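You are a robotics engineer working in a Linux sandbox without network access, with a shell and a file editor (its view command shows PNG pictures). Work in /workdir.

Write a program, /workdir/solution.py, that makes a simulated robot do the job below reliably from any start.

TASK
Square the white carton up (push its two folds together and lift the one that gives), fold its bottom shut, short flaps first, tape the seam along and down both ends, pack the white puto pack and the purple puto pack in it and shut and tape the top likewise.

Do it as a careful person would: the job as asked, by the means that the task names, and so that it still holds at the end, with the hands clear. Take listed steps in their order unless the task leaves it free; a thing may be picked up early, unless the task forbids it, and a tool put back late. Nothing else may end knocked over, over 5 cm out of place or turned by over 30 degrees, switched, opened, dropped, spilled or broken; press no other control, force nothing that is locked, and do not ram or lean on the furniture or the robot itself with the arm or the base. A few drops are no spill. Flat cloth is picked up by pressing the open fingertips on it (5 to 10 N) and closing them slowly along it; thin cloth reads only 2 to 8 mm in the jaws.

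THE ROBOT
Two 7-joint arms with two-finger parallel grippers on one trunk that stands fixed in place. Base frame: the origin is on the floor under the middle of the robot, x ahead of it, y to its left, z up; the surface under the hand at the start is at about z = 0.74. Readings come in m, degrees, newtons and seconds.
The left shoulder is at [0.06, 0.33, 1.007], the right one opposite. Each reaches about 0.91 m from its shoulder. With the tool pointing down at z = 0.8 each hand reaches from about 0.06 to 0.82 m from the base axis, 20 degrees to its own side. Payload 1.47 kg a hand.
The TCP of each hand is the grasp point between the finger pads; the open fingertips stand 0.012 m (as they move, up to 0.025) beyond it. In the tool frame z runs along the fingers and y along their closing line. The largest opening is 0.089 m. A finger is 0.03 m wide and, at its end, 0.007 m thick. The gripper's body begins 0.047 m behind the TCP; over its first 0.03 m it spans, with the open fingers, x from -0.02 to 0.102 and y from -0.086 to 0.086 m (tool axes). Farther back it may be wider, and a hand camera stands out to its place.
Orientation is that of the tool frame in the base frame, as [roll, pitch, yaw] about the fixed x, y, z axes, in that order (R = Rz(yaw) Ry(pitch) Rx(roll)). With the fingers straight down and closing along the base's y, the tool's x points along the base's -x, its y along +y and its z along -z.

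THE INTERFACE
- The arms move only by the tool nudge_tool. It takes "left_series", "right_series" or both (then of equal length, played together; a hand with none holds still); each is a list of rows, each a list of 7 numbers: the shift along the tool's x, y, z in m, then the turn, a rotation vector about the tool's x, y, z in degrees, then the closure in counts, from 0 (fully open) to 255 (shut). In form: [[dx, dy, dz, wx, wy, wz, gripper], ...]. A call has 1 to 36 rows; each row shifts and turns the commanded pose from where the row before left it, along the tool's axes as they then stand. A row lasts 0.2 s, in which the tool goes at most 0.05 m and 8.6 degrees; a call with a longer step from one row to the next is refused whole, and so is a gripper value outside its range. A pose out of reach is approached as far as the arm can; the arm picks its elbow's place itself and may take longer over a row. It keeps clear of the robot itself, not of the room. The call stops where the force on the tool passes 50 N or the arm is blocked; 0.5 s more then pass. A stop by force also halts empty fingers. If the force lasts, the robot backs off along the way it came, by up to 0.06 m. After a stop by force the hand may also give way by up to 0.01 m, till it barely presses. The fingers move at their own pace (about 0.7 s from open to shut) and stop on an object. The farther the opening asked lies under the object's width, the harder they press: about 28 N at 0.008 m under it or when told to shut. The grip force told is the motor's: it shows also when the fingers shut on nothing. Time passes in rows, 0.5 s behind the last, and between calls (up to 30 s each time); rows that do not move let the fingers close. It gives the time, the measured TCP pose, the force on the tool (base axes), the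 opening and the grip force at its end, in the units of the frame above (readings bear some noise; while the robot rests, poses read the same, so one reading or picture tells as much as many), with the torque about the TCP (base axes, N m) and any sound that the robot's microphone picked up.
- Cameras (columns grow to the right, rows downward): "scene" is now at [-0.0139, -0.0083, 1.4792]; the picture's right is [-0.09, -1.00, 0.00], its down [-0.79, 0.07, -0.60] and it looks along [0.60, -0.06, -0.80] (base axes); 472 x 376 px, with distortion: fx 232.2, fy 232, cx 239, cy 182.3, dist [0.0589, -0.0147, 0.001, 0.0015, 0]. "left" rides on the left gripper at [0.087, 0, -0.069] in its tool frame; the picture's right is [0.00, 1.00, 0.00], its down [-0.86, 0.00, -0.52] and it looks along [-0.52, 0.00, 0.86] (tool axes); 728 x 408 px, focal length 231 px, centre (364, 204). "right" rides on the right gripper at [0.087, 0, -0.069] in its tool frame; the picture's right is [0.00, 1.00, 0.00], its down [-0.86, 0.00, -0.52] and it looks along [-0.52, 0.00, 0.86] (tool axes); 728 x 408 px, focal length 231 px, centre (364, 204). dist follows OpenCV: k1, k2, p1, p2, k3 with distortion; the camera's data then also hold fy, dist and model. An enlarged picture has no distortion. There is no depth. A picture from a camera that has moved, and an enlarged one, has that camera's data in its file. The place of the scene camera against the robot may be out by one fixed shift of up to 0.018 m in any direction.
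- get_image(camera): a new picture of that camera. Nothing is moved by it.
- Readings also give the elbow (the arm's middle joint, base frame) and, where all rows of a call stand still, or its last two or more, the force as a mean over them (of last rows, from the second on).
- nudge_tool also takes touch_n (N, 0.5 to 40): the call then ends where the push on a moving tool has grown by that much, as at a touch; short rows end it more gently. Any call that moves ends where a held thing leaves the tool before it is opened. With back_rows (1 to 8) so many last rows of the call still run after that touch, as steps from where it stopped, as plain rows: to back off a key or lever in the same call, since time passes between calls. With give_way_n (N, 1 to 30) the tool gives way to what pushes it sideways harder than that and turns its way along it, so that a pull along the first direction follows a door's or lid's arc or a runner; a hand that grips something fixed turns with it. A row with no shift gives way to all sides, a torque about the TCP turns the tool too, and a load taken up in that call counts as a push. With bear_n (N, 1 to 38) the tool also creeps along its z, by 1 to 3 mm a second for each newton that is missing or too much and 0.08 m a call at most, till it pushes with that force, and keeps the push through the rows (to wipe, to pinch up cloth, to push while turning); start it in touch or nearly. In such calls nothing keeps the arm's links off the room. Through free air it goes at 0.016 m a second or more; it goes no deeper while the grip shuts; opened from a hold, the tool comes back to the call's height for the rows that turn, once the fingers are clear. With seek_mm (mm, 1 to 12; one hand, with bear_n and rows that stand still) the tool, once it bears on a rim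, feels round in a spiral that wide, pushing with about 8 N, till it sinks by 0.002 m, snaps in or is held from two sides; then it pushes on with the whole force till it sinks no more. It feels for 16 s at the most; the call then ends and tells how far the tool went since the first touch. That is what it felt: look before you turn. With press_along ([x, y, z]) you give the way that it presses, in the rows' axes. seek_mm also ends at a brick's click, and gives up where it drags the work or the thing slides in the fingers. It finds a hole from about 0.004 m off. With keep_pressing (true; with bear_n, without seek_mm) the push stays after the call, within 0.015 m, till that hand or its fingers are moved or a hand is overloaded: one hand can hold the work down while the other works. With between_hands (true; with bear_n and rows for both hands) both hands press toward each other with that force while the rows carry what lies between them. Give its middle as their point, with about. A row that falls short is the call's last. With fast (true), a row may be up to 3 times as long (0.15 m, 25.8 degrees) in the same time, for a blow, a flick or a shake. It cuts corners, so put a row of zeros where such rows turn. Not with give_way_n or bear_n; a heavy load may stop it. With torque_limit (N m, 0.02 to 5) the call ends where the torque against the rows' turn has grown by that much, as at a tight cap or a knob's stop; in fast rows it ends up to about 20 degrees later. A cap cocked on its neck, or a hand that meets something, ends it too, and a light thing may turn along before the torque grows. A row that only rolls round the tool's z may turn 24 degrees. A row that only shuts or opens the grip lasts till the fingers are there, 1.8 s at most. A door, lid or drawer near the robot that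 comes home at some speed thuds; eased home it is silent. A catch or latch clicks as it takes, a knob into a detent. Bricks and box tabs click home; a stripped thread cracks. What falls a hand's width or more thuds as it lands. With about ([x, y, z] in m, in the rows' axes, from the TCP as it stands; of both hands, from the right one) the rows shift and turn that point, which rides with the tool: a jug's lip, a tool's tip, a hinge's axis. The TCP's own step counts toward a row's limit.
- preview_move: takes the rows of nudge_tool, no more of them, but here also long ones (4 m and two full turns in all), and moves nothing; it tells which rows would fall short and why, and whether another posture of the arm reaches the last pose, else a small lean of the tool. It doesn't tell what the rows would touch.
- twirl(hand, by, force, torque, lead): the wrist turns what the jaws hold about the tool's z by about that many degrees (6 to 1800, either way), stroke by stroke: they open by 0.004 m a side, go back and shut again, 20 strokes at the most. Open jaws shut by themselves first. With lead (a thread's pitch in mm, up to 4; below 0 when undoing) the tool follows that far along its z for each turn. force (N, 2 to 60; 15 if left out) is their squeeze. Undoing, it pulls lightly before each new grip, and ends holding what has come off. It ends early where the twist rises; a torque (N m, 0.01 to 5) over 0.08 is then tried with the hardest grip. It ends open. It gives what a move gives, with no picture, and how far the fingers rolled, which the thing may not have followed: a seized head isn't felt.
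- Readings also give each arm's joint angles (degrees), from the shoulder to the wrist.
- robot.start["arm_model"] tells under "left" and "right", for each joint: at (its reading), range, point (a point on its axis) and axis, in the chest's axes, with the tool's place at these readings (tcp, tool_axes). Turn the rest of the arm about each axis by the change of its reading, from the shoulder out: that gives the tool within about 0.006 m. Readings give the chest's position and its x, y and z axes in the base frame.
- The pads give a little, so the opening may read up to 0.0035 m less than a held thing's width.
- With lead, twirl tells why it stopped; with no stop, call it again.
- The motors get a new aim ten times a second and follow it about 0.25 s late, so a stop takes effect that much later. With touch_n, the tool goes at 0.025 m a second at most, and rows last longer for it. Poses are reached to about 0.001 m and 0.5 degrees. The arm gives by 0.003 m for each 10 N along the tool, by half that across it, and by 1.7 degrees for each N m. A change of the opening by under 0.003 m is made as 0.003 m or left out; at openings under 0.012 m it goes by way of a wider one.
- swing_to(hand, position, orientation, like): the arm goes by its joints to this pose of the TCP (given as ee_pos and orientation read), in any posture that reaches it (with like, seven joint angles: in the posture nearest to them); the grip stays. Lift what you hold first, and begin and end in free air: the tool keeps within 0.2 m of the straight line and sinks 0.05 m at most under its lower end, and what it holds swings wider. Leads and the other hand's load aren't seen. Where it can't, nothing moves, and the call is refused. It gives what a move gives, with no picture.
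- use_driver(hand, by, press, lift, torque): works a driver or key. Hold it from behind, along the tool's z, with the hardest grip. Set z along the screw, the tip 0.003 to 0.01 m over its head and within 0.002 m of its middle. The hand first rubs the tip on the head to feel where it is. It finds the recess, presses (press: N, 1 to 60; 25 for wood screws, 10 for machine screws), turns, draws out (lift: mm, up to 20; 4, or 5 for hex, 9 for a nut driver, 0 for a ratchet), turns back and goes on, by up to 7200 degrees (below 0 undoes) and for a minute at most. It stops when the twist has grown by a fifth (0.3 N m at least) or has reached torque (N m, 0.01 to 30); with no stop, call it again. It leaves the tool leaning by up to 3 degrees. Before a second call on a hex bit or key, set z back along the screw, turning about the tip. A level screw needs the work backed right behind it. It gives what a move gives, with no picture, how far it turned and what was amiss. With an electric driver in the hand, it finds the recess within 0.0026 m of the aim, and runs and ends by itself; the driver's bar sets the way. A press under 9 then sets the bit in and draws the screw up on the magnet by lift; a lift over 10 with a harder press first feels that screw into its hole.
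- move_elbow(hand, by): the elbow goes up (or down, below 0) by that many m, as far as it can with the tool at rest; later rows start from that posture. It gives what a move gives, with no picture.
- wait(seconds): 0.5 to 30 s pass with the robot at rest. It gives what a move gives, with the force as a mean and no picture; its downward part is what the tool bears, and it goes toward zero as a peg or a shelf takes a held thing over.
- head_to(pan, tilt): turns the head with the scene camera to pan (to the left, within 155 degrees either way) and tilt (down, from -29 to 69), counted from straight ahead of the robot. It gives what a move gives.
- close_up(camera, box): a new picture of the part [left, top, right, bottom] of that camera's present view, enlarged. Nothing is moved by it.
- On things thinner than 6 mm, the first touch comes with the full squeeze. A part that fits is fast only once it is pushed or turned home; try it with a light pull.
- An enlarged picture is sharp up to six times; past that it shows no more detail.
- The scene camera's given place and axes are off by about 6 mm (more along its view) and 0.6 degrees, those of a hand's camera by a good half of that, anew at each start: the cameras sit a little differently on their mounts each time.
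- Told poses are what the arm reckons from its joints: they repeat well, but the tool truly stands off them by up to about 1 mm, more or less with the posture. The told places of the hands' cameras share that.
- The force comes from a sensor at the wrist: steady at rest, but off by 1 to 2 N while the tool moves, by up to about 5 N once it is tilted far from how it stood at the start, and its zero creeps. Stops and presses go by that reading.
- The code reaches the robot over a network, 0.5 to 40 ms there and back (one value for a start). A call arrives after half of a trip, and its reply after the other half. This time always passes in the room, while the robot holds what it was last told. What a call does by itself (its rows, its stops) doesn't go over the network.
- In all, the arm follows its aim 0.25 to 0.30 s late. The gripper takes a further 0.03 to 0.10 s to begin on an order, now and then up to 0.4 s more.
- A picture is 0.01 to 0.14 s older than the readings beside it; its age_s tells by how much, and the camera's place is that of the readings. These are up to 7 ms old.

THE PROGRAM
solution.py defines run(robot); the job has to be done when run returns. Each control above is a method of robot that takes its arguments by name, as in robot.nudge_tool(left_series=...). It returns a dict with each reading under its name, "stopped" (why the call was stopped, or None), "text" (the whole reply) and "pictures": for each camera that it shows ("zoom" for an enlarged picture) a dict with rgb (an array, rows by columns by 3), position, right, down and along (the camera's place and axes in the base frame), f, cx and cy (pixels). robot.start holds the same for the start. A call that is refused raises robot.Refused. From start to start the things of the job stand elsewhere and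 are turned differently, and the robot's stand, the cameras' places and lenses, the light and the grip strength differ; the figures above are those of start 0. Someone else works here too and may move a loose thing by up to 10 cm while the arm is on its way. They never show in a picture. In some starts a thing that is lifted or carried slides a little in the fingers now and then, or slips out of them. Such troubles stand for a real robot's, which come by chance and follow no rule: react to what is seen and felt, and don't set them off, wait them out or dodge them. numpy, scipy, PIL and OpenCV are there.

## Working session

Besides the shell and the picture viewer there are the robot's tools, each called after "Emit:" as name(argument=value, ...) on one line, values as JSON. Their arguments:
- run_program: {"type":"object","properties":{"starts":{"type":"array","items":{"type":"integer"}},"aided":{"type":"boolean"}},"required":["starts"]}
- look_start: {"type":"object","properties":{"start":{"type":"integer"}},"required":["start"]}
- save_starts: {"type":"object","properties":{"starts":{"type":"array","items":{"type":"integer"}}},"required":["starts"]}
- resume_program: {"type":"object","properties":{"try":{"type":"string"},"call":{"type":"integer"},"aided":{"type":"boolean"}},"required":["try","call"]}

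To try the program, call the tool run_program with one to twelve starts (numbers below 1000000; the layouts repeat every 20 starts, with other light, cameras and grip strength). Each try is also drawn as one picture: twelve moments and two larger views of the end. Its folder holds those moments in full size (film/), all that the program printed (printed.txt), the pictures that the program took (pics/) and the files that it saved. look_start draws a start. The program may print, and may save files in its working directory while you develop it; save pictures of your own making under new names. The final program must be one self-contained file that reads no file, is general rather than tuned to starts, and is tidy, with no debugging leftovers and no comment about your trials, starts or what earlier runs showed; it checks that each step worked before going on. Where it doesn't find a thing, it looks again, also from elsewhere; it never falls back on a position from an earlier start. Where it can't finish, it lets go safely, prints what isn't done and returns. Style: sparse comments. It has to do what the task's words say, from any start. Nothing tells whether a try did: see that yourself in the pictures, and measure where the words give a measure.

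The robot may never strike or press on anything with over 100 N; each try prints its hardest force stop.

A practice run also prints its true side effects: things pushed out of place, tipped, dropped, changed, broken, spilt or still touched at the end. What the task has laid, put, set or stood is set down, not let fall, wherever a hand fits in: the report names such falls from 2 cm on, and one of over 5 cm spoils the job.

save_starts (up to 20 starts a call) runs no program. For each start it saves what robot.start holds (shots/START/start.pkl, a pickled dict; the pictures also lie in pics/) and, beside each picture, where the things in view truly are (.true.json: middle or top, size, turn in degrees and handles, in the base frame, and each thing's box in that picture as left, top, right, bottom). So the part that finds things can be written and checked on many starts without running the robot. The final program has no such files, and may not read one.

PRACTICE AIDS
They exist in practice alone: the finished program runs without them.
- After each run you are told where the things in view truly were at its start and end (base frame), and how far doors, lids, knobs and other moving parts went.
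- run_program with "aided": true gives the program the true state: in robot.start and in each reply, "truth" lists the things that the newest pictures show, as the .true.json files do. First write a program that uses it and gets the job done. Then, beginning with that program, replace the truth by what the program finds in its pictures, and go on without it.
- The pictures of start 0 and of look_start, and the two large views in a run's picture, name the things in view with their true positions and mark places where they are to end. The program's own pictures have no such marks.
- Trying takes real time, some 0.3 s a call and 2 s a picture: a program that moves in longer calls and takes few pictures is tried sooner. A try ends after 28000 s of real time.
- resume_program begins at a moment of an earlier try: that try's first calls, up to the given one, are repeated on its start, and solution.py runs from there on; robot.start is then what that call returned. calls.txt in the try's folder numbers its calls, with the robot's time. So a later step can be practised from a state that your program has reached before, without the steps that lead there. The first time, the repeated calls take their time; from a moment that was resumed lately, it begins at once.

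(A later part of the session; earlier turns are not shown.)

```bash
cd /workdir; cp solution.py dev/final_087.py; python3 dev/proof.py 087; cat runs/087_start102/printed.txt; grep -n "seen in the hand" -B40 -A12 dev/src/c_job.py | sed -n 1,140p
```

```text
tape the top: the tape gun isn't seen in the hand
backing off: the tape gun isn't seen in the hand
backing off: the tape gun isn't seen in the hand
The carton is squared, packed, shut and taped.
```

View /workdir/dev/m.png

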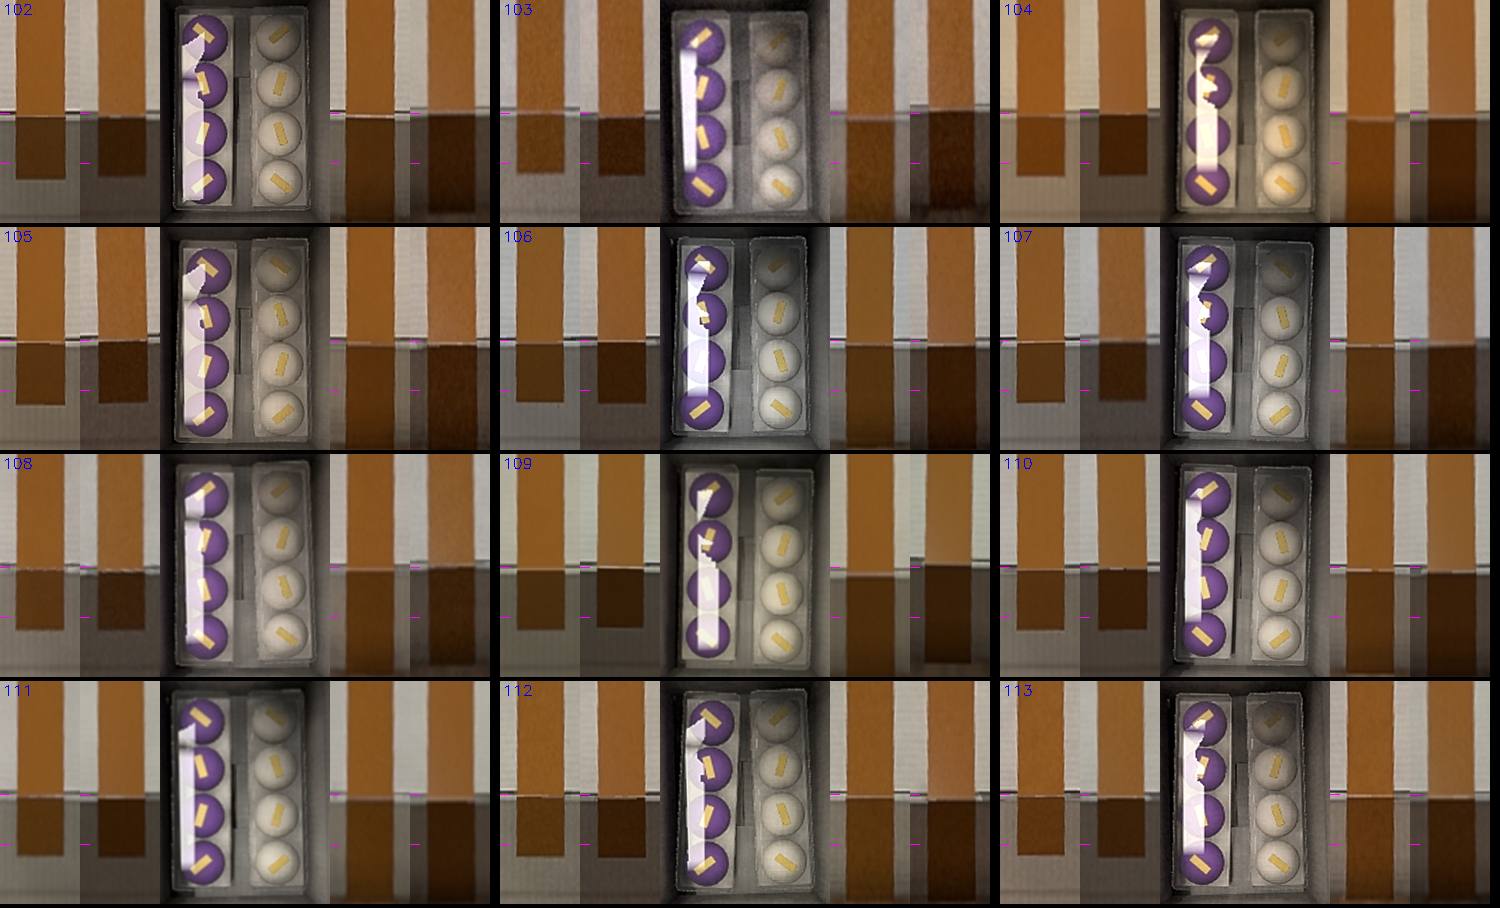

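```bash
cd /workdir; sed -n 700,1010p solution.py
```

```text
        return True

    def inside(self, name, box):
        seen = self.pack(name, box.centre + 0.007 * Z)
        return seen is not None and seen.near(box, 0.07)

    def held_gun(self, p, R):
        """The tool's axes in the frame of the gun that it holds, and the hub's place in the tool's frame."""
        view = self.view("right")
        axes = min((turn(Y, pitch) @ HELD for pitch in np.arange(-30, 30, 0.5)), key=lambda a: view.hub(R @ a[2])[1])
        hub, miss = view.hub(R @ axes[2])
        if miss > 0.03:
            raise Trouble("the tape gun isn't seen in the hand")
        return axes, R.T @ (hub - p)


# ---- the job

END, TAIL = 0.113, 0.046                  # half the seam, and how far the roller goes down each end
WALL, TOP = 6.0, 7.0                      # the roller's press in N
TAKING_POSTURE = (-30, 14, 2, 143, 130, 27, -157)
HOLDING_POSTURE = (0, 22, 30, 105, -8, 78, 30)
TAPING_POSTURE = (46, -54, -28, 140, -38, 48, -156)
BRACING_POSTURE = (-22, 100, 100, 85, -50, 72, -68)


def by_tip(point, R, *grip, tip=TIP):
    return (point - tip * R[:, 2], R, *grip)


def leaning(out, lean, x):
    """The tool pointing down with its body leaning towards out."""
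    return frame(-cos(lean) * Z - sin(lean) * out, x)


class Job:
    def __init__(self, robot):
        self.hands, self.eyes = Hands(robot), Eyes(robot)
        self.places, self.offered, self.jammed = {}, set(), False
        self.box = self.intended = self.hold = None
        self.bias, self.shortfall = np.zeros(3), 0.0
        self.troubles = Trouble, robot.Refused

    # ---- looking

    def overhead(self, at):
        x, y = np.clip(at[0] - 0.04, 0.3, 0.62), max(at[1], self.hands.wall + 0.12)
        return vec(x, y, TABLE + 0.32), turn(Y, -31) @ FORWARD, 0

    def make_way(self, h, at):
        """Takes the other hand out of the way of a hand that is to go there."""
        other = HANDS[h == "left"]
        if SIDE[other] * (self.hands.aim[other][0][1] - at[1]) < 0.28:
            self.hands.travel({other: [self.overhead(vec(0.48, at[1] + 0.36 * SIDE[other]))]})

    def stations(self, name, *ys):
        """Where to look for a thing: where it was last seen, then at one place after another."""
        return ([self.places[name].centre] if name in self.places else []) + [vec(0.48, y, TABLE) for y in ys]

    def find_pack(self, name):
        for x, y, z in self.stations(name, 0.2, 0.5, -0.1):
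            at = vec(x, max(y, -0.1), z)
            self.make_way("left", at)
            self.hands.travel({"left": [self.overhead(at)]})
            seen = self.eyes.pack(name, at)
            if seen:
                self.places[name] = seen
                return seen
        raise Trouble(f"the {name} is nowhere to be seen")

    def find_gun(self):
        sightings = []
        for at in self.stations(GUN, -0.45, -0.15, 0.15):
            for _ in range(2):
                h = HANDS[int(at[1] < -0.02)]
                self.make_way(h, at)
                self.hands.travel({h: [self.overhead(at)]})
                seen = self.eyes.gun(h)
                sightings += [seen] * bool(seen)
                if not seen or np.linalg.norm(seen.centre - at) < 0.08:
                    break
                at = seen.centre
            if any(place.score > 0.3 for place in sightings):
                break
        if not sightings:
            raise Trouble("the tape gun is nowhere to be seen")
        self.places[GUN] = max(sightings, key=lambda place: place.score)
        return self.places[GUN]

    def look(self):
        """Finds the carton with a hand camera at each end: as it was meant to become, or else as it was."""
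        guesses = [box for box in (self.intended, self.box) if box]
        for back in (0, 0, 0.06):
            x, y, _ = guesses[0].centre
            self.hands.travel({h: [(vec(x - back, np.clip(y, -0.16, 0.05) + 0.26 * SIDE[h], 1.08 + back),
                                    leaning(SIDE[h] * Y, 15, SIDE[h] * Y), 0)] for h in HANDS})
            seen = self.eyes.carton(*guesses)
            if seen and seen.near(guesses[0], 0.05):
                break
            guesses = [seen] if seen else [self.eyes.search(box) for box in guesses]
        if not seen:
            raise Trouble("the carton is nowhere to be seen")
        self.box, self.intended = seen, None
        return seen

    def approach(self, paths):
        self.hands.travel(paths)
        if self.eyes.moved(self.box):
            raise Trouble("the carton has been moved")

    def survey(self):
        hands = self.hands
        hands.shift({h: (1.08 - hands.aim[h][0][2]) * Z for h in HANDS})
        hands.travel({"left": [self.overhead(vec(0.48, 0.2))], "right": [self.overhead(vec(0.48, -0.45))]})
        self.box = self.eyes.search(Box(vec(0, 0), 0, "flat"))
        flat = self.look()
        self.eyes.balance(flat)
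        if self.eyes.reversed(flat):
            self.box = flat.at(flat.centre, wrap(flat.yaw + 180))
        for name in PACKS:
            self.find_pack(name)
        self.home = self.find_gun()
        hands.wall = self.eyes.table_end(self.home)
        self.spot = vec(np.clip(flat.centre[0] - 0.02, 0.41, 0.50), -0.16, TABLE)
        self.bench = vec(min(self.spot[0], 0.48), -0.09, TABLE)
        self.stand = Place(vec(np.clip(self.home.centre[0], 0.49, self.spot[0] + 0.08), max(-0.5, hands.wall + 0.18)), 6.0)
        # The gun rises turned a little to the left, which keeps the wrist from straightening out.
        self.ascent = [self.on_gun(Place(self.stand.centre, 12.0), HANDLE, HELD, up) for up in (0.1, 0.26)]
        self.raised = vec(self.spot[0] + 0.025, -0.46, TABLE + 0.3), turn(Z, 6) @ HELD
        self.hanging = self.raised[0], frame(-X, -sin(4) * Y - cos(4) * Z) @ HELD

    # ---- the packs

    def take_pack(self, name, height, offset=0.0):
        """Grips a pack with the TCP that high over its foot."""
        hands, level = self.hands, 0.17

        def grasp(z):
            R = frame(-Z, heading(wrap(self.places[name].yaw - 20, 180) + 20))
            return self.places[name].centre + z * Z - offset * R[:, 0], R, 0

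        self.find_pack(name)
        for _ in range(8):
            expected = self.places[name]
            self.make_way("left", expected.centre)
            hands.travel({"left": [grasp(level), grasp(height)]})
            seen = self.eyes.pack(name, expected.centre)
            still = seen and seen.near(expected, 0.015)
            if still and level < 0.17:
                break
            level = 0.1 if still else 0.17
            if not seen:
                hands.shift({"left": 0.15 * Z})
            self.places[name] = seen or self.find_pack(name)
        else:
            raise Trouble(f"the {name} isn't seen clearly")
        hands.go("left", grasp(0.075))
        if hands.go("left", grasp(height), touch=4, step=0.004):
            raise Trouble(f"a finger came down on the {name}")
        hands.close("left", 125)
        if abs(hands.gap("left") - 0.055) > 0.005:
            raise Trouble(f"missed the {name}")
        hands.load["left"], self.held_at = name, height

    def set_pack(self, to):
        """Sets the pack down there, or further left if something is in the way."""
        hands, name = self.hands, self.hands.load["left"]
        for place in (to, to + 0.07 * Y, to + 0.14 * Y):
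            p, R = hands.aim["left"]
            high = max(p[2], TABLE + self.held_at + 0.1)
            hands.go("left", (vec(*p[:2], high), R), (vec(*place[:2], high), FORWARD),
                     (place + (self.held_at + 0.06) * Z, FORWARD))
            hands.go("left", (place + (self.held_at - 0.003) * Z, FORWARD), touch=7, step=0.005)
            if hands.pose("left")[0][2] < TABLE + self.held_at + 0.025:
                break
        hands.load["left"], self.places[name] = None, Place(place, 0.0)
        hands.close("left", 0)
        hands.shift({"left": 0.14 * Z})

    def park(self, name, y):
        self.take_pack(name, 0.031)
        self.set_pack(vec(self.spot[0] - 0.01, y, TABLE))

    def pack(self, name, side):
        """Lowers a pack beside a long wall, rolled and weaving so that the gripper passes between the flaps."""
        self.carry("upright", self.bench, 0.025)
        hands, box = self.hands, self.box
        if name in self.offered and self.packed(name):
            return
        self.take_pack(name, 0.053, 0.012)
        out = side * box.far
        rolled = leaning(-out, 18, -box.left)
        edge = box.centre + 0.006 * Z + 0.0165 * out + 0.012 * box.left
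        low = edge + 0.028 * (cos(18) * out + sin(18) * Z) - 0.053 * rolled[:, 2]
        way = [(low + up * Z - inward * out, rolled)
               for up, inward in ((0.2, 0.007), (0.075, 0.007), (0.06, 0.014), (0.03, 0.014), (0.018, 0.002), (-0.001, 0))]
        hands.shift({"left": 0.2 * Z})
        self.approach({"left": way})
        self.offered.add(name)
        hands.go("left", *way[1:], touch=6, step=0.005)
        if hands.pose("left")[0][2] > low[2] + 0.02:
            hands.go("left", *[pose for pose in way[::-1] if pose[0][2] > hands.aim["left"][0][2]], step=0.015)
            raise Trouble(f"the {name} caught on its way in")
        hands.load["left"] = None
        hands.close("left", closure(0.064))
        hands.shift({"left": 0.008 * Z})
        # The lower finger pushes the pack against the wall while the other passes over its lid.
        hands.close("left", closure(0.033))
        if hands.gap("left") > 0.04:
            hands.close("left", closure(0.064))
        hands.go("left", way[3], way[2], way[0], step=0.015)
        if not self.packed(name):
            raise Trouble(f"the {name} isn't seen in the carton")
        self.look()

    def packed(self, name):
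        box = self.box
        self.hands.travel({"left": [(box.centre + 0.27 * Z + 0.03 * box.left, leaning(box.left, 20, -box.left), 0)]})
        return self.eyes.inside(name, box)

    # ---- squaring

    def slide_flat(self):
        """Drags the flat carton under two fingertips until it lies square in front of the robot."""
        hands, place = self.hands, self.bench - 0.03 * Y
        stages = np.linspace(0, 1, 13)

        def at(h, s, z):
            line = heading(90 + np.clip(swivel / 2, -25, 25) + swivel * (np.clip(1.4 * s - 0.4, 0, 1) - 1))
            middle = flat.centre + (place - flat.centre) * min(1, 1.6 * s) - 0.0005 * abs(swivel) * sin(180 * s) * X
            return by_tip(middle + SIDE[h] * 0.11 * line + z * Z, leaning(SIDE[h] * line, 8, np.cross(line, Z)), 255)

        for _ in range(5):
            flat = self.box
            if np.linalg.norm(flat.centre - place) < 0.02 and abs(flat.yaw) < 6:
                return
            swivel = np.clip(-flat.yaw, -80, 80)
            self.approach({h: [at(h, 0, 0.15)] + [at(h, s, 0.01) for s in stages[::2]] for h in HANDS})
            hands.move({h: [at(h, 0, 0.018)] for h in HANDS})
            height = {}
            for h in HANDS:
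                if not hands.go(h, at(h, 0, 0.002), touch=2.5, step=0.002):
                    raise Trouble("the flat carton isn't under the fingers")
                height[h] = hands.aim[h][0][2] - at(h, 0, 0)[0][2] - 0.002
            hands.move({h: [at(h, 0, height[h])] for h in HANDS})
            hands.move({h: [at(h, s, height[h]) for s in stages] for h in HANDS}, step=0.012, twist=3)
            hands.move({h: [at(h, 1, 0.12)] for h in HANDS})
            self.box = flat.at(place, flat.yaw + swivel)
            self.look()
        raise Trouble("the flat carton doesn't follow the fingers")

    def square(self):
        """Pushes the folds together, lifts the right one and leads it past upright, since the card springs back."""
        if self.box.stance != "flat":
            return
        self.slide_flat()
        hands, flat = self.hands, self.box
        u = -flat.left

        def finger(h, point, lean):
            return by_tip(point, leaning(-SIDE[h] * u, lean, flat.far), 255)

        lean = {"left": 8, "right": 10}
        beside = {h: flat.centre - SIDE[h] * 0.206 * u for h in HANDS}
        self.approach({h: [finger(h, beside[h] + z * Z, lean[h]) for z in (0.12, 0)] for h in HANDS})
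        hands.move({h: [finger(h, beside[h] + 0.011 * Z, lean[h])] for h in HANDS})
        for h in HANDS:
            hands.shift({h: -0.017 * Z}, touch=3, step=0.002)
        hands.shift({"left": 0.012 * u + 0.0003 * Z, "right": 0.0055 * Z}, step=0.004)
        if not hands.shift({"right": -0.04 * u}, touch=4, step=0.002):
            raise Trouble("the flat carton isn't between the fingers")
        (stop, left_axes), (start, right_axes) = hands.aim["left"], hands.aim["right"]
        toe = stop + TIP * left_axes[:, 2]

        def fold(angle, press):
            return start + (0.15 - press) * (cos(angle) * u + sin(angle) * Z) - 0.15 * (cos(2) * u + sin(2) * Z), right_axes

        self.intended = Box(flat.centre - 0.075 * u, flat.yaw, "lying")
        hands.go("right", fold(2, 0.004), fold(7, 0.006), fold(8, 0.011), step=0.003)
        arc = ((15, 0.010, 8), (25, 0.007, 8), (40, 0.004, 8), (55, 0.003, 18),
               (70, 0.002, 27), (82, 0.002, 35), (92, 0.003, 41))
        hands.move({"right": [fold(a, press) for a, press, _ in arc],
                    "left": [finger("left", toe + 0.008 * (sin(tilt) - sin(8)) * Z, tilt) for *_, tilt in arc]},
                   step=0.008, twist=3)
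        for press in np.arange(0.007, 0.0135, 0.001):
            hands.go("right", fold(92, press), step=0.002)
            if hands.force("right")[2] > 7:
                break
        else:
            raise Trouble("the carton's fold slipped off the finger")
        hands.shift({"left": -0.04 * u + 0.02 * Z}, step=0.01)
        hands.shift({"left": -0.14 * u + 0.16 * Z})
        hands.go("right", *[fold(a, press) for a in range(96, 121, 4)], step=0.006)
        hands.go("right", *[fold(a, press) for a in (125, 130, 135, 140, 145)], step=0.002, touch=5)
        hands.wait(8)
        hands.go("right", *[fold(a, -0.002) for a in (130, 120, 110, 100, 90, 80)], step=0.008)
        hands.shift({"right": 0.03 * u + 0.08 * Z})
        if self.look().stance == "flat":
            raise Trouble("the carton fell flat again")

    # ---- turning over

    def push_left(self, distance):
        hands, box = self.hands, self.box
        R = leaning(-box.left, 30, -box.left)
        tip = lambda s, up=0.0: by_tip(box.top + (s - 0.125) * box.left + (up - 0.03) * Z, R, 255)
        self.approach({"right": [tip(-0.02, 0.2), tip(-0.02), tip(distance)]})
        hands.go("right", tip(-0.02), tip(distance), step=0.01, touch=10)
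        hands.shift({"right": 0.2 * Z - 0.02 * box.left})
        if self.look().near(box, 0.01):
            raise Trouble("the carton is too near the wall")
```

```bash
cd /workdir; sed -n 1010,1489p solution.py
```

```text
            raise Trouble("the carton is too near the wall")

    def carry(self, stance, place, slack=0.012):
        """Squeezes the carton by its ends and brings it to the place; for a new stance its near side turns up."""
        hands, box = self.hands, self.box
        roll = 90 * (stance != box.stance)
        after = Box(place, 0.0, stance, OPEN, max(box.back, box.flaps[0])) if roll else box.at(place, 0.0)
        if not roll and box.near(after, slack) and abs(box.yaw) < 4:
            return
        if box.centre[1] < hands.wall + 0.44:
            self.push_left(hands.wall + 0.47 - box.centre[1])
            return self.carry(stance, place)
        lifted = max(box.height, after.height) + (0.055 if roll else 0.002)
        middle = box.centre + (box.height + 0.008) * Z - (0.015 if roll and stance == "upright" else 0) * box.far
        aim = turn(box.left, -0.37 * roll) @ -Z

        def pinch(h, half, up=0.0):
            out = SIDE[h] * box.left
            R = frame(cos(42) * aim - sin(42) * out, out)
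            return middle + half * out + up * Z - R @ vec(-0.014, 0, 0.0238), R, 110

        def carried(pose, s, height):
            R = turn(Z, -box.yaw * s) @ turn(box.left, roll * s)
            centre = box.centre + s * (after.centre - box.centre) + height * Z
            return centre + R @ (pose[0] - box.centre - box.height * Z), R @ pose[1]

        stages = np.linspace(0, 1, 16)
        self.approach({h: [pinch(h, 0.18, 0.16), pinch(h, 0.15, 0.04), pinch(h, 0.125)]
                       + [carried(pinch(h, 0.11), s, lifted) for s in stages[::3]] for h in HANDS})
        hands.move({h: [pinch(h, 0.15, 0.04), pinch(h, 0.135)] for h in HANDS})
        # A push of this size only builds up once the carton has slid against the other hand.
        if not hands.move({h: [pinch(h, 0.10)] for h in HANDS}, touch=3, step=0.003):
            raise Trouble("the carton isn't between the hands")
        hands.shift({h: -0.0035 * SIDE[h] * box.left for h in HANDS})
        held, self.intended = dict(hands.aim), after
        over = min(lifted, after.height + 0.012)
        hands.move({h: [carried(held[h], s, lifted) for s in stages] + [carried(held[h], 1, over)] for h in HANDS},
                   step=0.02, twist=6.1)
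        hands.move({h: [carried(held[h], 1, after.height - (0.012 if roll else 0))] for h in HANDS}, touch=2, step=0.002)
        hands.shift({h: 0.012 * SIDE[h] * after.left for h in HANDS}, step=0.004)
        hands.shift({h: 0.04 * SIDE[h] * after.left + 0.14 * Z for h in HANDS})
        seen = self.look()
        if seen.stance != stance or not seen.near(after, 0.03):
            raise Trouble("the carton slipped from the hands")
        if roll and seen.near(after, 0.012):
            # The hands know better where they have set it than the cameras do.
            self.eyes.bias += seen.centre - after.centre
            self.box = seen.at(after.centre, seen.yaw)

    # ---- flaps

    def check_folded(self, flaps, *sides):
        self.box = self.box.folded(flaps)
        box = self.look()
        if min(self.eyes.flap(box, heading(box.yaw + side)) for side in sides) < 40:
            raise Trouble("a flap still stands up")

    def bend(self, paths, step):
        if self.hands.move(paths, step=step, touch=12):
            raise Trouble("a flap jams")

    def spread(self):
        """Bends the long flaps outwards a little, so that the short ones pass between them."""
        for out in (self.box.far, -self.box.far):
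            edge = lambda angle, press: self.on_edge(out, angle, press, -10)
            self.approach({"right": [edge(2, -0.05), edge(-14, 0)]})
            self.hands.go("right", edge(2, -0.012))
            self.bend({"right": [edge(2, 0.005), edge(-14, 0.005), edge(-6, -0.003)]}, 0.004)
            self.hands.shift({"right": 0.05 * Z})
        self.look()

    def fold_short(self):
        self.carry(self.box.stance, self.bench)
        if self.jammed:
            self.spread()
        hands, box = self.hands, self.box

        def finger(h, angle, clear=0.0, reach=0.048):
            out = SIDE[h] * box.left
            R = leaning(out, 15, out)
            normal, along = cos(angle) * out + sin(angle) * Z, cos(angle) * Z - sin(angle) * out
            hinge = box.top + 0.1115 * out - 0.003 * Z
            return by_tip(hinge + reach * along + normal * (0.0015 + clear + 0.016 * abs(R[:, 0] @ normal)), R, 255)

        self.approach({h: [finger(h, 0, 0.03, 0.11), finger(h, 120)] for h in HANDS})
        hands.move({h: [finger(h, 0, 0.025)] for h in HANDS})
        self.jammed = hands.move({h: [finger(h, a) for a in range(0, 121, 10)] for h in HANDS}, step=0.005, touch=12)
        if self.jammed:
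            raise Trouble("the short flaps jam on the long ones")
        hands.wait(8)
        hands.move({h: [finger(h, a) for a in (105, 90, 75, 60)] for h in HANDS}, step=0.01)
        hands.shift({h: 0.1 * Z + 0.03 * SIDE[h] * box.left for h in HANDS})
        self.check_folded((0, 65, 0, 65), 90, -90)

    def on_edge(self, out, angle, press, lean, aside=0.0):
        """The shut fingertips bearing on a long flap's free edge, which folds it without sliding the carton."""
        box = self.box
        R = leaning(out, lean, -box.far)
        edge = box.top + 0.0765 * out + 0.0755 * (cos(angle) * Z - sin(angle) * out)
        return by_tip(edge + aside * out + press * R[:, 2], R, 255)

    def fold_near(self):
        """The left hand holds both short flaps down until the near long flap has passed over their edges."""
        self.carry(self.box.stance, self.bench, 0.02)
        hands, box = self.hands, self.box
        R = leaning(box.far, 10, box.far)
        hold = lambda z, aside=0.0: by_tip(box.top + 0.028 * box.far + aside * box.left + z * Z, R, 0, tip=0.0123)
        edge = lambda angle, press: self.on_edge(-box.far, angle, press, 25)
        hands.adopt("left", HOLDING_POSTURE, hold(0), hold(0.12, 0.2))
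        self.approach({"left": [hold(0.12, 0.2), hold(0.055), hold(0)], "right": [edge(0, -0.05), edge(88, 0)]})
        hands.move({"left": [hold(0.055, 0.08), hold(0.05)], "right": [edge(0, -0.03), edge(0, -0.012)]})
        hands.go("left", hold(-0.011), step=0.01)
        hands.go("right", edge(0, 0.003), step=0.004)
        self.bend({"right": [edge(a, 0.003) for a in range(5, 41, 5)]}, 0.004)
        hands.go("left", hold(0.055), hold(0.06, 0.1), hold(0.12, 0.24))
        self.bend({"right": [edge(a, 0.003) for a in (45, 50, 60, 70, 80)]}, 0.005)
        self.let_rise(edge)
        self.check_folded((47, 87, 0, 87), 180)

    def fold_far(self):
        self.carry(self.box.stance, self.bench, 0.025)
        hands, box = self.hands, self.box
        edge = lambda angle, press: self.on_edge(box.far, angle, press, 3, 0.004)
        self.approach({"right": [edge(0, -0.05), edge(88, 0)]})
        hands.go("right", edge(0, -0.012))
        hands.go("right", edge(0, 0.003), step=0.004)
        self.bend({"right": [edge(a, 0.003) for a in range(5, 86, 8)]}, 0.005)
        self.let_rise(edge)
        self.check_folded((47, 87, 47, 87), 0)

    def let_rise(self, edge):
        self.hands.wait(4)
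        self.hands.go("right", *[edge(a, -0.002) for a in (70, 55, 40)], step=0.012)
        self.hands.shift({"right": 0.09 * Z})

    # ---- handling the tape gun

    @staticmethod
    def on_gun(place, point, axes, up=0.0):
        return place.of_gun(point) + up * Z, turn(Z, place.yaw) @ axes

    def grip_gun(self, h, p, R):
        hands = self.hands
        hands.go(h, (p + 0.05 * Z, R, 130))
        if hands.go(h, (p, R), step=0.005, touch=5) and hands.aim[h][0][2] > p[2] + 0.004:
            raise Trouble("a finger came down on the tape gun")
        hands.close(h, 255)
        if abs(hands.gap(h) - 0.021) > 0.005:
            raise Trouble("missed the tape gun's handle")
        hands.load[h] = GUN

    def leave_gun(self, h, place):
        hands = self.hands
        hands.load[h], self.hold, self.places[GUN] = None, None, place
        hands.close(h, 130)
        hands.shift({h: -0.05 * hands.aim[h][1][:, 2] + 0.01 * Z}, step=0.015)
        hands.shift({h: 0.22 * Z})

    def slide_gun(self, h, gun, place):
        """Slides the gun by its handle, turning it where there is room; it is lifted if the carton is in the way."""
        hands, swivel = self.hands, wrap(place.yaw - gun.yaw)
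        lift = (self.box.height + 0.2) * ((gun.centre[1] - self.box.centre[1]) * (place.centre[1] - self.box.centre[1]) < 0)
        turning = [(Place(place.centre, gun.yaw + s * swivel), 0.001) for s in np.linspace(0, 1, 7)] * int(abs(swivel) > 45)
        stops = [(gun, 0.25), (gun, 0), *([(gun, lift), (place, lift), (place, 0.1)] if lift else turning), (place, 0.001)]
        paths = [[(*self.on_gun(at, HANDLE, turn(Z, side) @ FORWARD, up), 130) for at, up in stops] for side in (0, 180)]
        poses = paths[hands.easiest(h, paths)]
        hands.travel({h: poses})
        self.grip_gun(h, *poses[1][:2])
        hands.go(h, *[pose[:2] for pose in poses[2:]], step=0.012, twist=3)
        self.leave_gun(h, place)

    def drag_gun(self, h, gun, way):
        """Draws the gun along with the fingertips pressed on its roll, behind the knob; on edge, this topples it."""
        hands = self.hands
        x, y, _ = gun.of_gun(ROLL - 0.023 * Z) - 0.028 * unit(way) * (gun.stance in LYING)
        R = leaning(unit(way), 15 if y > hands.wall + 0.07 else 28, unit(way))
        tip = lambda z, s=0: by_tip(vec(x, max(y, hands.wall + 0.025), TABLE + z) + s * way, R, 255)
        hands.travel({h: [tip(0.3), tip(0.05), tip(0.05, 1)]})
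        if not hands.go(h, tip(0.035), touch=4, step=0.005):
            raise Trouble("the tape gun isn't under the fingers")
        for _ in range(3):
            hands.bear(h, -Z, 12, 0.5)
            if hands.shift({h: way / 3}, step=0.005, touch=20):
                break
        hands.shift({h: (TABLE + 0.32 - hands.aim[h][0][2]) * Z})
        self.places[GUN] = Place(gun.centre + way, gun.yaw)

    def upend_gun(self, h, gun, place):
        """Lets an overturned gun hang from its butt, turns it and lays it down nose first on its plate."""
        hands, length = self.hands, 0.284
        butt, ahead = gun.of_gun(BUTT), heading(place.yaw)
        nose = place.of_gun(BUTT) * (1, 1, 0) + length * ahead + TABLE * Z
        above, landing = vec(nose[0] - 0.2, nose[1], TABLE + 0.34), nose - 0.09 * ahead + 0.31 * Z

        def path(spin, side):
            axes = lambda s, tilt: turn(Z, gun.yaw + s * spin) @ turn(Y, tilt) @ turn(Z, side) @ FORWARD
            lay = lambda a: (nose + length * (cos(a) * Z - sin(a) * ahead), axes(1, 60 * min(1, (84 - a) / 50)))
            hang = [(vec(*butt[:2], above[2]), axes(0, 0)), *[(above, axes(s, 30)) for s in np.linspace(0, 1, 7)],
                    (landing + 0.03 * Z, axes(1, 60)), (landing, axes(1, 60))]
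            return [(butt + 0.25 * Z, axes(0, 0), 130), (butt, axes(0, 0)), *hang, lay(45), lay(84)], lay

        spin = wrap(place.yaw + 180 - gun.yaw)
        plans = [path(s, side) for side in (0, 180) for s in (spin, spin - np.copysign(360, spin))]
        poses, lay = plans[hands.easiest(h, [poses for poses, _ in plans])]
        hands.travel({h: poses})
        self.grip_gun(h, *poses[1])
        hands.go(h, *poses[2:-2], step=0.02, twist=5)
        if not hands.shift({h: -0.13 * Z}, touch=1.5, step=0.003):
            raise Trouble("the tape gun's nose finds no table")
        p = hands.aim[h][0]
        angle = np.degrees(np.arccos(min((p[2] - TABLE) / length, 0.97)))
        nose += p - lay(angle)[0] + (lay(angle)[0][2] - p[2]) * Z
        hands.go(h, *[lay(a) for a in np.linspace(angle, 80, 8)], step=0.012)
        hands.go(h, lay(84), touch=5, step=0.003)
        self.leave_gun(h, place)

    def free_spot(self, point, back=0.2):
        """The nearest place, on the same side of the carton, where a hand has room to come down."""
        x, y, middle = np.clip(point[0], max(self.spot[0] - back, 0.3), self.spot[0] + 0.16), point[1], self.box.centre[1]
        if self.box.stance != "flat":
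            y = min(y, middle - 0.21) if y < middle else max(y, middle + 0.21)
        return vec(x, max(y, self.hands.wall + 0.1), point[2])

    def toppling(self, gun):
        """The way to tip a gun that stands on edge: onto its plate if there is room."""
        way, roll = -0.08 * turn(Z, gun.yaw) @ STANCES[gun.stance][1][:, 2], gun.of_gun(ROLL)
        lack = lambda point: np.linalg.norm(self.free_spot(point, 0.04) - point)
        return way if lack(roll + way) <= lack(roll - way) + 0.01 else -way

    def place_gun(self, goal, tolerance=0.025):
        """Brings the gun to lie there on its plate, from wherever and however it lies."""
        for _ in range(12):
            gun = self.find_gun()
            upright, beyond = gun.stance == "right way up", gun.centre[1] > self.box.centre[1]
            there = lambda place, off: upright and gun.near(place, off) and abs(wrap(gun.yaw - place.yaw)) < 8
            if there(goal, tolerance):
                return
            # Left of the carton, the left hand first lays it within reach of the right one.
            relay = Place(vec(0.5, self.box.centre[1] + 0.25), 0)
            h, room = ("left", relay) if beyond and not there(relay, 0.04) else ("right", self.stand)
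            grip = gun.of_gun(HANDLE if upright else BUTT)
            way, homeward = self.free_spot(grip) - grip, 0.07 * unit(room.centre + 0.03 * X - gun.centre)
            self.make_way(h, grip)
            try:
                if gun.stance not in LYING:
                    self.drag_gun(h, gun, self.toppling(gun))
                elif gun.score < 0.25:
                    self.drag_gun(h, gun, homeward)
                elif np.linalg.norm(way) > 0.015:
                    self.drag_gun(h, gun, unit(way) * min(np.linalg.norm(way) + 0.02, 0.12))
                elif upright:
                    self.slide_gun(h, gun, room if beyond or abs(wrap(gun.yaw - goal.yaw)) > 45 else goal)
                else:
                    self.upend_gun(h, gun, room)
            except OutOfReach:
                self.drag_gun(h, gun, homeward)
        raise Trouble("the tape gun won't lie as it should")

    def take_gun(self):
        """Takes the gun and swings it nose down, beside the carton's right end."""
        hands, gun, self.hold = self.hands, self.places[GUN], (HANDLE, HELD)
        hands.go("right", (*self.ascent[0], 130))
        self.grip_gun("right", *self.on_gun(gun, *self.hold))
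        axes, hub = self.eyes.held_gun(*hands.pose("right"))
        self.hub_error = hub - axes.T @ (ROLL - HANDLE)
        if np.linalg.norm(self.hub_error) > 0.025:
            self.leave_gun("right", gun)
            raise Trouble("the tape gun's handle is gripped in the wrong place")
        hands.go("right", self.on_gun(gun, *self.hold, 0.04), *self.ascent, self.raised, step=0.04)
        self.raised_posture = hands.joints("right")
        hands.adopt("right", TAPING_POSTURE, self.roller_at(-END - 0.06, 0.04, -2), self.hanging)
        if not self.regard_hold():
            raise Trouble("the tape gun has slid in the fingers")

    def regard_hold(self):
        """Measures how the gun now sits in the fingers; returns whether that is good enough to tape."""
        axes, hub = self.eyes.held_gun(*self.hands.pose("right"))
        self.hold = ROLL - axes @ (hub - self.hub_error), axes
        return np.linalg.norm(self.hold[0] - HANDLE) < 0.015 and np.linalg.norm(rotvec(axes @ HELD.T)) < np.radians(10)

    def put_gun(self, clear=0.04):
        hands = self.hands
        p, R = hands.aim["right"]
        if np.linalg.norm(rotvec(R @ HELD.T)) > 1.5:
            across = [self.roller_at(-END - 0.06, clear, -2)] * int(p[1] > self.box.centre[1] - END - 0.09)
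            hands.go("right", *across, self.hanging, step=0.04)
            hands.swing("right", *self.raised, self.raised_posture)
        self.regard_hold()
        descent = [pose for pose in self.ascent[::-1] if pose[0][2] < hands.aim["right"][0][2] + 0.05]
        hands.go("right", *descent, *[self.on_gun(self.stand, *self.hold, up) for up in (0.07, 0.02)], step=0.04)
        hands.go("right", self.on_gun(self.stand, *self.hold, -0.003), touch=7, step=0.005)
        self.leave_gun("right", self.stand)

    # ---- taping

    def roller_at(self, along, up, tilt):
        """The roller's middle over the seam; the handle tilts from upright towards the left."""
        box, (grip, axes) = self.box, self.hold
        G = frame(-box.far, -sin(tilt) * box.left - cos(tilt) * Z)
        return box.face + along * box.left + up * Z + self.bias - G @ (ROLLER - grip - self.shortfall * X), G @ axes

    def pressing(self, along, up, tilt, facing, force):
        """The roller pressed on a point of the seam that faces so many degrees up from the left."""
        normal, limp = vec(cos(facing), sin(facing)), vec(cos(tilt - 9.5), -sin(tilt - 9.5))
        give = force * (0.0005 * normal + 0.0012 * limp * (limp @ normal))
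        return self.roller_at(*(vec(along, up) + 0.012 * normal - give), tilt)

    def roll(self, *stops, step=0.006):
        """Rolls through the stops and sets the press right at the last."""
        hands, (*_, tilt, facing, force) = self.hands, stops[-1]
        normal = cos(facing) * self.box.left + sin(facing) * Z
        give = 0.0005 + 0.0012 * cos(facing + tilt - 9.5) ** 2
        for _ in range(8):
            hands.go("right", *[self.pressing(*stop) for stop in stops], step=step, twist=4)
            # A roller that is caught on the rim would drag the carton; eased off, it climbs over.
            caught = facing == 90 and hands.force("right") @ self.box.left < -4
            lack = -6 if caught else force - hands.force("right") @ normal
            if abs(lack) < 1.2:
                return
            self.bias, stops = self.bias - normal * np.clip(lack * give, -0.005, 0.005), stops[-1:]
        raise Trouble("the roller doesn't bear on the carton")

    def tape_first_end(self):
        """The left hand holds the long flaps shut while the tape goes up the right end and onto them."""
        hands, box = self.hands, self.box
        R = leaning(box.left, 11, box.left)
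        hold = lambda z: by_tip(box.face + 0.03 * box.left + z * Z, R, 82, tip=0.021)
        self.bias = np.zeros(3)
        taking = [self.on_gun(self.places[GUN], HANDLE, HELD, up) for up in (0, 0.05)]
        hands.adopt("right", TAKING_POSTURE, *taking, *self.ascent)
        self.approach({"left": [hold(0.12), hold(0)]})
        hands.go("left", hold(0.06))
        hands.go("left", hold(0), step=0.01)
        hands.bear("left", -Z, 13, 0.6)
        self.take_gun()
        # The first strip begins lower, since the roller's height is unsure until it has felt the flaps.
        depth = TAIL + 0.007 * (box.stance == "inverted")
        hands.go("right", self.roller_at(-END - 0.03, -depth, -2))
        hands.tare("right")
        self.roll((-END, -depth, -2, 180, WALL), step=0.004)
        self.roll((-END, -0.026, -2, 180, WALL))
        self.roll((-END, -0.008, -2, 180, WALL))
        corner = [(-END + 0.001, 0, -2, facing, WALL) for facing in (180, 150, 120, 90)]
        self.bias += 0.005 * Z
        self.roll(*corner, (-END + 0.009, 0, -2, 90, TOP), step=0.003)
        self.roll((-0.08, 0, -2, 90, TOP))
        self.roll((-0.055, 0, -2, 90, TOP))
        # What lacked in height lies in the grip on the handle, and so tilts with the gun.
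        lack = np.clip(self.shortfall - self.bias[2], -0.012, 0.012) - self.shortfall
        self.shortfall, self.bias = self.shortfall + lack, self.bias + lack * Z
        hands.shift({"left": 0.07 * Z + 0.03 * box.left})

    def tape_second_end(self):
        """Tapes along the seam and, with the left hand bracing the carton from behind, down the left end."""
        hands, box = self.hands, self.box
        out = heading(box.yaw + 55)
        R = leaning(out, 60, -out)
        hold = lambda z: by_tip(box.face + 0.045 * box.far + 0.035 * box.left + (z + 0.014) * Z, R, 255)
        aside = hold(0.07)[0] + 0.02 * box.far + 0.06 * box.left, R, 255
        ready = vec(aside[0][0], 0.18, 1.1), R, 255
        hands.go("left", (ready[0] - 0.05 * X, hands.aim["left"][1], 255))
        hands.adopt("left", BRACING_POSTURE, hold(0), aside, ready, elbow=Y - 0.2 * Z)
        for along, tilt in ((-0.025, 9), (0.005, 20), (0.035, 30), (0.065, 40), (0.095, 50)):
            self.roll((along, 0, tilt, 90, TOP), step=0.012)
        try:
            hands.go("left", aside, hold(0.03), hold(0.008))
            hands.tare("left")
            hands.bear("left", -Z, 13, 0.7)
            self.roll_down_and_cut()
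        finally:
            hands.go("left", hold(0.03), aside, ready)
        hands.go("right", self.roller_at(END + 0.04, 0.04, 32), self.roller_at(0, 0.04, 10))

    def roll_down_and_cut(self):
        hands = self.hands
        self.roll((END - 0.014, 0, 50, 90, TOP))
        hands.go("right", self.pressing(END - 0.003, 0, 50, 90, TOP), self.roller_at(END + 0.018, 0.011, 50), step=0.005)
        # The wall's rim would jam the roller, so the tape is dabbed on past it.
        for up in (-0.005, -0.013, -0.022):
            hands.go("right", self.roller_at(END + 0.018, up, 50), step=0.005)
            self.roll((END, up, 50, 0, WALL), step=0.004)
            if up > -0.02:
                hands.go("right", self.roller_at(END + 0.018, up, 50), step=0.005)
        self.roll((END, -0.034, 50, 0, WALL))
        self.roll((END, -TAIL, 50, 0, WALL))
        # Raising the handle brings the blade onto the tape.
        for tilt, back in ((42, 0), (38, 0.002), (34, 0.005), (30, 0.008)):
            hands.go("right", self.pressing(END + back, -TAIL, tilt, 0, WALL), twist=3)
            if hands.heard("snap"):
                break
        self.intended = self.box.folded(SHUT)
        hands.go("right", self.roller_at(END + 0.035, -TAIL, 36), step=0.006)

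    def tape(self):
        if not self.eyes.taped(self.box):
            self.place_gun(self.stand)
            self.carry(self.box.stance, self.spot)
            self.tape_first_end()
            self.tape_second_end()
            self.put_gun()
            if not self.eyes.taped(self.look()):
                raise Trouble("the tape doesn't cover the seam and both ends")
        self.box = self.box.folded(SHUT)

    # ---- the whole of it

    def free_hand(self, h):
        """Lifts the hand clear, after putting down what it still holds."""
        hands = self.hands
        if abs(hands.gap(h) - (0.021 if hands.load[h] == GUN else 0.055)) > 0.005:
            hands.load[h] = None
        if hands.load[h] in PACKS:
            self.set_pack(self.places[hands.load[h]].centre)
        elif hands.load[h] and self.hold:
            self.bias = np.zeros(3)
            hands.shift({h: 0.003 * np.clip(hands.force(h), -8, 8)}, step=0.006)
            if hands.aim[h][0][1] > self.box.centre[1] - END - 0.09:
                hands.shift({h: max(0, self.roller_at(0, 0.09, 0)[0][2] - hands.aim[h][0][2]) * Z}, step=0.015)
            self.put_gun(0.09)
        elif hands.load[h]:
            hands.shift({h: (TABLE + 0.03 - hands.aim[h][0][2]) * Z}, touch=8, step=0.005)
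            self.leave_gun(h, self.places[GUN])
        elif hands.aim[h][0][2] < TABLE + 0.32:
            hands.shift({h: -0.03 * hands.aim[h][1][:, 2]}, step=0.01)
            hands.shift({h: max(0, TABLE + 0.33 - hands.aim[h][0][2]) * Z})
        if h == "right" and hands.aim[h][0][1] > -0.1:
            hands.shift({h: (-0.25 - hands.aim[h][0][1]) * Y})

    def back_off(self):
        for tries, h in itertools.product(range(3), HANDS):
            self.hold = self.hold if tries < 2 else None
            try:
                self.free_hand(h)
            except self.troubles as why:
                print(f"backing off: {why}")

    def attempt(self, name, step, *how):
        for tries in range(1, 11):
            try:
                if tries > 1 and step != self.survey:
                    self.look()
                return step(*how)
            except self.troubles as why:
                print(f"{name}: {why}")
                self.back_off()
        raise Trouble(f"gave up after {tries} tries")

    def steps(self):
        yield "find the things", self.survey
        yield "lay the tape gun ready", self.place_gun, self.stand
        for name, y in zip(sorted(PACKS, key=lambda n: -self.places[n].centre[1]), (0.48, 0.34)):
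            yield f"set the {name} aside", self.park, name, y
        yield "square the carton", self.square
        yield "turn it bottom up", self.carry, "inverted", self.bench
        yield from self.shutting("bottom")
        yield "turn it on its side", self.carry, "lying", self.bench
        yield "stand it upright", self.carry, "upright", self.bench
        for name, side in zip(PACKS, (1, -1)):
            yield f"pack the {name}", self.pack, name, side
        yield from self.shutting("top")
        yield "put the tape gun back", self.place_gun, self.home, 0.02

    def shutting(self, end):
        yield f"fold the short {end} flaps", self.fold_short
        yield f"fold the near {end} flap", self.fold_near
        yield f"fold the far {end} flap", self.fold_far
        yield f"tape the {end}", self.tape
        if end == "bottom":
            yield "lay the tape gun aside", self.place_gun, self.stand


def run(robot):
    job = Job(robot)
    for name, step, *how in job.steps():
        try:
            job.attempt(name, step, *how)
        except Trouble as why:
            print(f"Not done: {name} ({why}), nor the steps after it.")
            return
    print("The carton is squared, packed, shut and taped.")
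```

```bash
cd /workdir; for s in 102 111; do d=runs/087_start$s; echo == $s; ls $d; ls $d/pics | grep png | tail -42 | tr '\n' ' '; echo; done; grep -n "" runs/087_start102/calls.txt | sed -n '385,470p' | cut -c1-170
```

```text
== 102
calls.txt
film
film.png
pics
printed.txt
solution.py
386_right.png 387_scene.png 399_left.png 400_right.png 401_scene.png 404_left.png 405_right.png 406_scene.png 415_left.png 416_right.png 417_scene.png 419_right.png 421_left.png 422_right.png 423_scene.png 432_left.png 433_right.png 434_scene.png 437_left.png 438_right.png 439_scene.png 449_right.png 452_right.png 459_right.png 461_right.png 468_left.png 469_right.png 470_scene.png 472_right.png 474_right.png 484_right.png 487_left.png 488_right.png 489_scene.png 499_right.png 502_right.png 554_right.png 562_left.png 563_right.png 564_scene.png 566_right.png 576_right.png 
== 111
calls.txt
film
film.png
pics
printed.txt
solution.py
366_left.png 367_right.png 368_scene.png 370_left.png 371_right.png 372_scene.png 379_left.png 380_right.png 381_scene.png 385_left.png 386_right.png 387_scene.png 399_left.png 400_right.png 401_scene.png 404_left.png 405_right.png 406_scene.png 415_left.png 416_right.png 417_scene.png 419_right.png 421_left.png 422_right.png 423_scene.png 432_left.png 433_right.png 434_scene.png 437_left.png 438_right.png 439_scene.png 449_right.png 452_right.png 502_right.png 504_right.png 506_right.png 515_left.png 516_right.png 517_scene.png 519_right.png 521_right.png 531_right.png 
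385:385 682.9 s get_image
386:386 683.0 s get_image
387:387 687.4 s nudge_tool
388:388 687.5 s get_image
389:389 693.3 s nudge_tool
390:390 693.3 s get_image
391:391 693.4 s get_image
392:392 693.5 s get_image
393:393 695.9 s nudge_tool
394:394 698.4 s nudge_tool
395:395 699.2 s nudge_tool
396:396 703.2 s nudge_tool
397:397 704.1 s nudge_tool
398:398 705.2 s nudge_tool
399:399 706.9 s nudge_tool
400:400 708.4 s nudge_tool
401:401 708.4 s get_image
402:402 708.5 s get_image
403:403 708.5 s get_image
404:404 714.0 s swing_to
405:405 716.1 s nudge_tool
406:406 716.1 s get_image
407:407 716.2 s get_image
408:408 716.2 s get_image
409:409 717.5 s nudge_tool
410:410 719.2 s nudge_tool
411:411 720.2 s nudge_tool
412:412 721.2 s nudge_tool
413:413 722.5 s nudge_tool
414:414 724.2 s nudge_tool
415:415 726.0 s nudge_tool
416:416 728.5 s nudge_tool
417:417 729.9 s nudge_tool
418:418 729.9 s get_image
419:419 732.4 s nudge_tool
420:420 735.5 s swing_to
421:421 735.6 s get_image
422:422 737.4 s nudge_tool
423:423 738.2 s nudge_tool
424:424 740.1 s nudge_tool
425:425 741.3 s nudge_tool
426:426 742.0 s nudge_tool
427:427 745.2 s swing_to
428:428 745.2 s get_image
429:429 746.2 s nudge_tool
430:430 746.3 s get_image
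431:431 748.7 s nudge_tool
432:432 749.8 s nudge_tool
433:433 751.2 s nudge_tool
434:434 753.4 s nudge_tool
435:435 756.8 s nudge_tool
436:436 756.8 s get_image
437:437 756.9 s get_image
438:438 757.0 s get_image
439:439 761.2 s nudge_tool
440:440 761.3 s get_image
441:441 766.2 s nudge_tool
442:442 766.2 s get_image
443:443 771.4 s nudge_tool
444:444 773.3 s nudge_tool
445:445 776.1 s nudge_tool
446:446 777.3 s nudge_tool
447:447 780.6 s nudge_tool
448:448 781.6 s nudge_tool
449:449 783.0 s nudge_tool
450:450 785.1 s nudge_tool
451:451 786.6 s nudge_tool
452:452 786.6 s get_image
453:453 791.4 s swing_to
454:454 793.4 s nudge_tool
455:455 793.4 s get_image
456:456 793.5 s get_image
457:457 793.6 s get_image
458:458 795.1 s nudge_tool
459:459 796.8 s nudge_tool
460:460 797.8 s nudge_tool
461:461 798.7 s nudge_tool
462:462 800.0 s nudge_tool
463:463 801.9 s nudge_tool
464:464 802.9 s nudge_tool
465:465 805.5 s nudge_tool
466:466 806.4 s nudge_tool
467:467 806.4 s get_image
468:468 809.8 s nudge_tool
469:469 812.9 s swing_to
470:470 812.9 s get_image
```

```bash
cd /workdir; grep -n "def hub" -A32 solution.py; cat runs/087_start111/calls.txt | sed -n '425,497p' | cut -c1-150
```

```text
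383:    def hub(self, normal):
384-        """The middle of the gun's red hub if it faces that way, and by how much it is then out of round."""
385-        outlines = cv2.findContours(np.uint8(self.reddish), cv2.RETR_EXTERNAL, cv2.CHAIN_APPROX_NONE)[0]
386-        rim = max(outlines, key=lambda o: cv2.contourArea(o) ** 2 / len(o) ** 2, default=np.zeros((0, 1, 2)))[:, 0]
387-        rim = rim[rim[:, 1] > 1]
388-        if len(rim) < 150:
389-            return None, np.inf
390-        rays, plane = self.rays(rim), frame(normal, self.axes[0])
391-        flat = (rays / -(rays @ normal)[:, None]) @ plane[:, :2]
392-        middle = np.linalg.lstsq(np.c_[2 * flat, np.ones(len(flat))], (flat ** 2).sum(1), rcond=None)[0][:2]
393-        radii = np.linalg.norm(flat - middle, axis=1)
394-        return self.origin + 0.038 / radii.mean() * plane @ vec(*middle, -1), radii.std() / radii.mean()
395-
396-
397-class Prism:
398-    """A convex outline (anticlockwise) drawn out from low to high, as a part of a thing's shape."""
399-
400-    def __init__(self, hue, outline, low, high, axes=np.eye(3), origin=np.zeros(3)):
401-        foot, top = (origin + np.c_[outline, np.full(len(outline), z)] @ axes.T for z in (low, high))
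402-        sides = np.cross(np.roll(foot, -1, 0) - foot, axes[:, 2])
403-        self.hue = hue
404-        self.normals = np.vstack([sides / np.linalg.norm(sides, axis=1, keepdims=True), -axes[:, 2], axes[:, 2]])
405-        self.bounds = (self.normals * np.vstack([foot, foot[0], top[0]])).sum(1)
406-        self.edges = np.vstack([foot, top, foot]), np.vstack([np.roll(foot, -1, 0), np.roll(top, -1, 0), top])
407-
408-    def cast(self, eye, rays):
409-        """How far along each ray it is met, and its normal there."""
410-        facing = rays @ self.normals.T + 1e-12
411-        reach = (self.bounds - self.normals @ eye) / facing
412-        entry = np.where(facing < 0, reach, 0)
413-        met = entry.max(1) < np.where(facing > 0, reach, np.inf).min(1)
414-        return np.where(met, entry.max(1), np.inf), self.normals[entry.argmax(1)]
415-
425 719.9 s nudge_tool
426 722.9 s nudge_tool
427 723.8 s nudge_tool
428 724.6 s nudge_tool
429 725.9 s nudge_tool
430 727.4 s nudge_tool
431 728.8 s nudge_tool
432 730.3 s nudge_tool
433 733.0 s nudge_tool
434 738.0 s swing_to
435 740.0 s move_elbow
436 741.9 s nudge_tool
437 742.7 s nudge_tool
438 744.4 s nudge_tool
439 745.1 s nudge_tool
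440 746.9 s nudge_tool
441 748.6 s nudge_tool
442 750.4 s nudge_tool
443 753.8 s nudge_tool
444 754.8 s nudge_tool
445 755.7 s nudge_tool
446 756.6 s nudge_tool
447 757.6 s nudge_tool
448 758.3 s nudge_tool
449 759.0 s nudge_tool
450 761.0 s nudge_tool
451 762.4 s nudge_tool
452 763.7 s nudge_tool
453 764.7 s nudge_tool
454 765.4 s nudge_tool
455 766.5 s nudge_tool
456 767.5 s nudge_tool
457 768.8 s nudge_tool
458 770.0 s nudge_tool
459 770.9 s nudge_tool
460 772.2 s nudge_tool
461 773.2 s nudge_tool
462 774.1 s nudge_tool
463 775.2 s nudge_tool
464 776.4 s nudge_tool
465 779.9 s nudge_tool
466 783.0 s nudge_tool
467 786.1 s nudge_tool
468 789.2 s swing_to
469 789.2 s get_image
470 790.3 s nudge_tool
471 790.3 s get_image
472 791.3 s nudge_tool
473 791.3 s get_image
474 798.5 s nudge_tool
475 804.6 s nudge_tool
476 805.5 s nudge_tool
477 806.8 s nudge_tool
478 809.0 s nudge_tool
479 813.2 s swing_to
480 816.6 s nudge_tool
481 816.6 s get_image
482 816.7 s get_image
483 816.7 s get_image
484 822.1 s nudge_tool
485 822.1 s get_image
486 825.7 s nudge_tool
487 825.7 s get_image
488 830.5 s nudge_tool
489 833.2 s nudge_tool
490 835.9 s nudge_tool
491 837.1 s nudge_tool
492 840.4 s nudge_tool
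493 841.3 s nudge_tool
494 842.8 s nudge_tool
495 845.7 s nudge_tool
496 847.3 s nudge_tool
497 847.3 s get_image
```

```bash
cd /workdir; python3 - <<'E'
from PIL import Image, ImageDraw
fs=[('102',n) for n in (449,452,459,461,472,474,484,499,502)]+[('111',n) for n in (449,452,502,504,506,519)]
W,H=485,272
im=Image.new('RGB',(W*3,H*5))
for i,(s,n) in enumerate(fs):
    p=Image.open(f'runs/087_start{s}/pics/{n}_right.png').convert('RGB').resize((W,H)); ImageDraw.Draw(p).text((4,4),f'{s} {n}',fill=(0,255,255))
    im.paste(p,(i%3*W,i//3*H))
im.save('dev/m.png')
E
```

```text
(no output)
```

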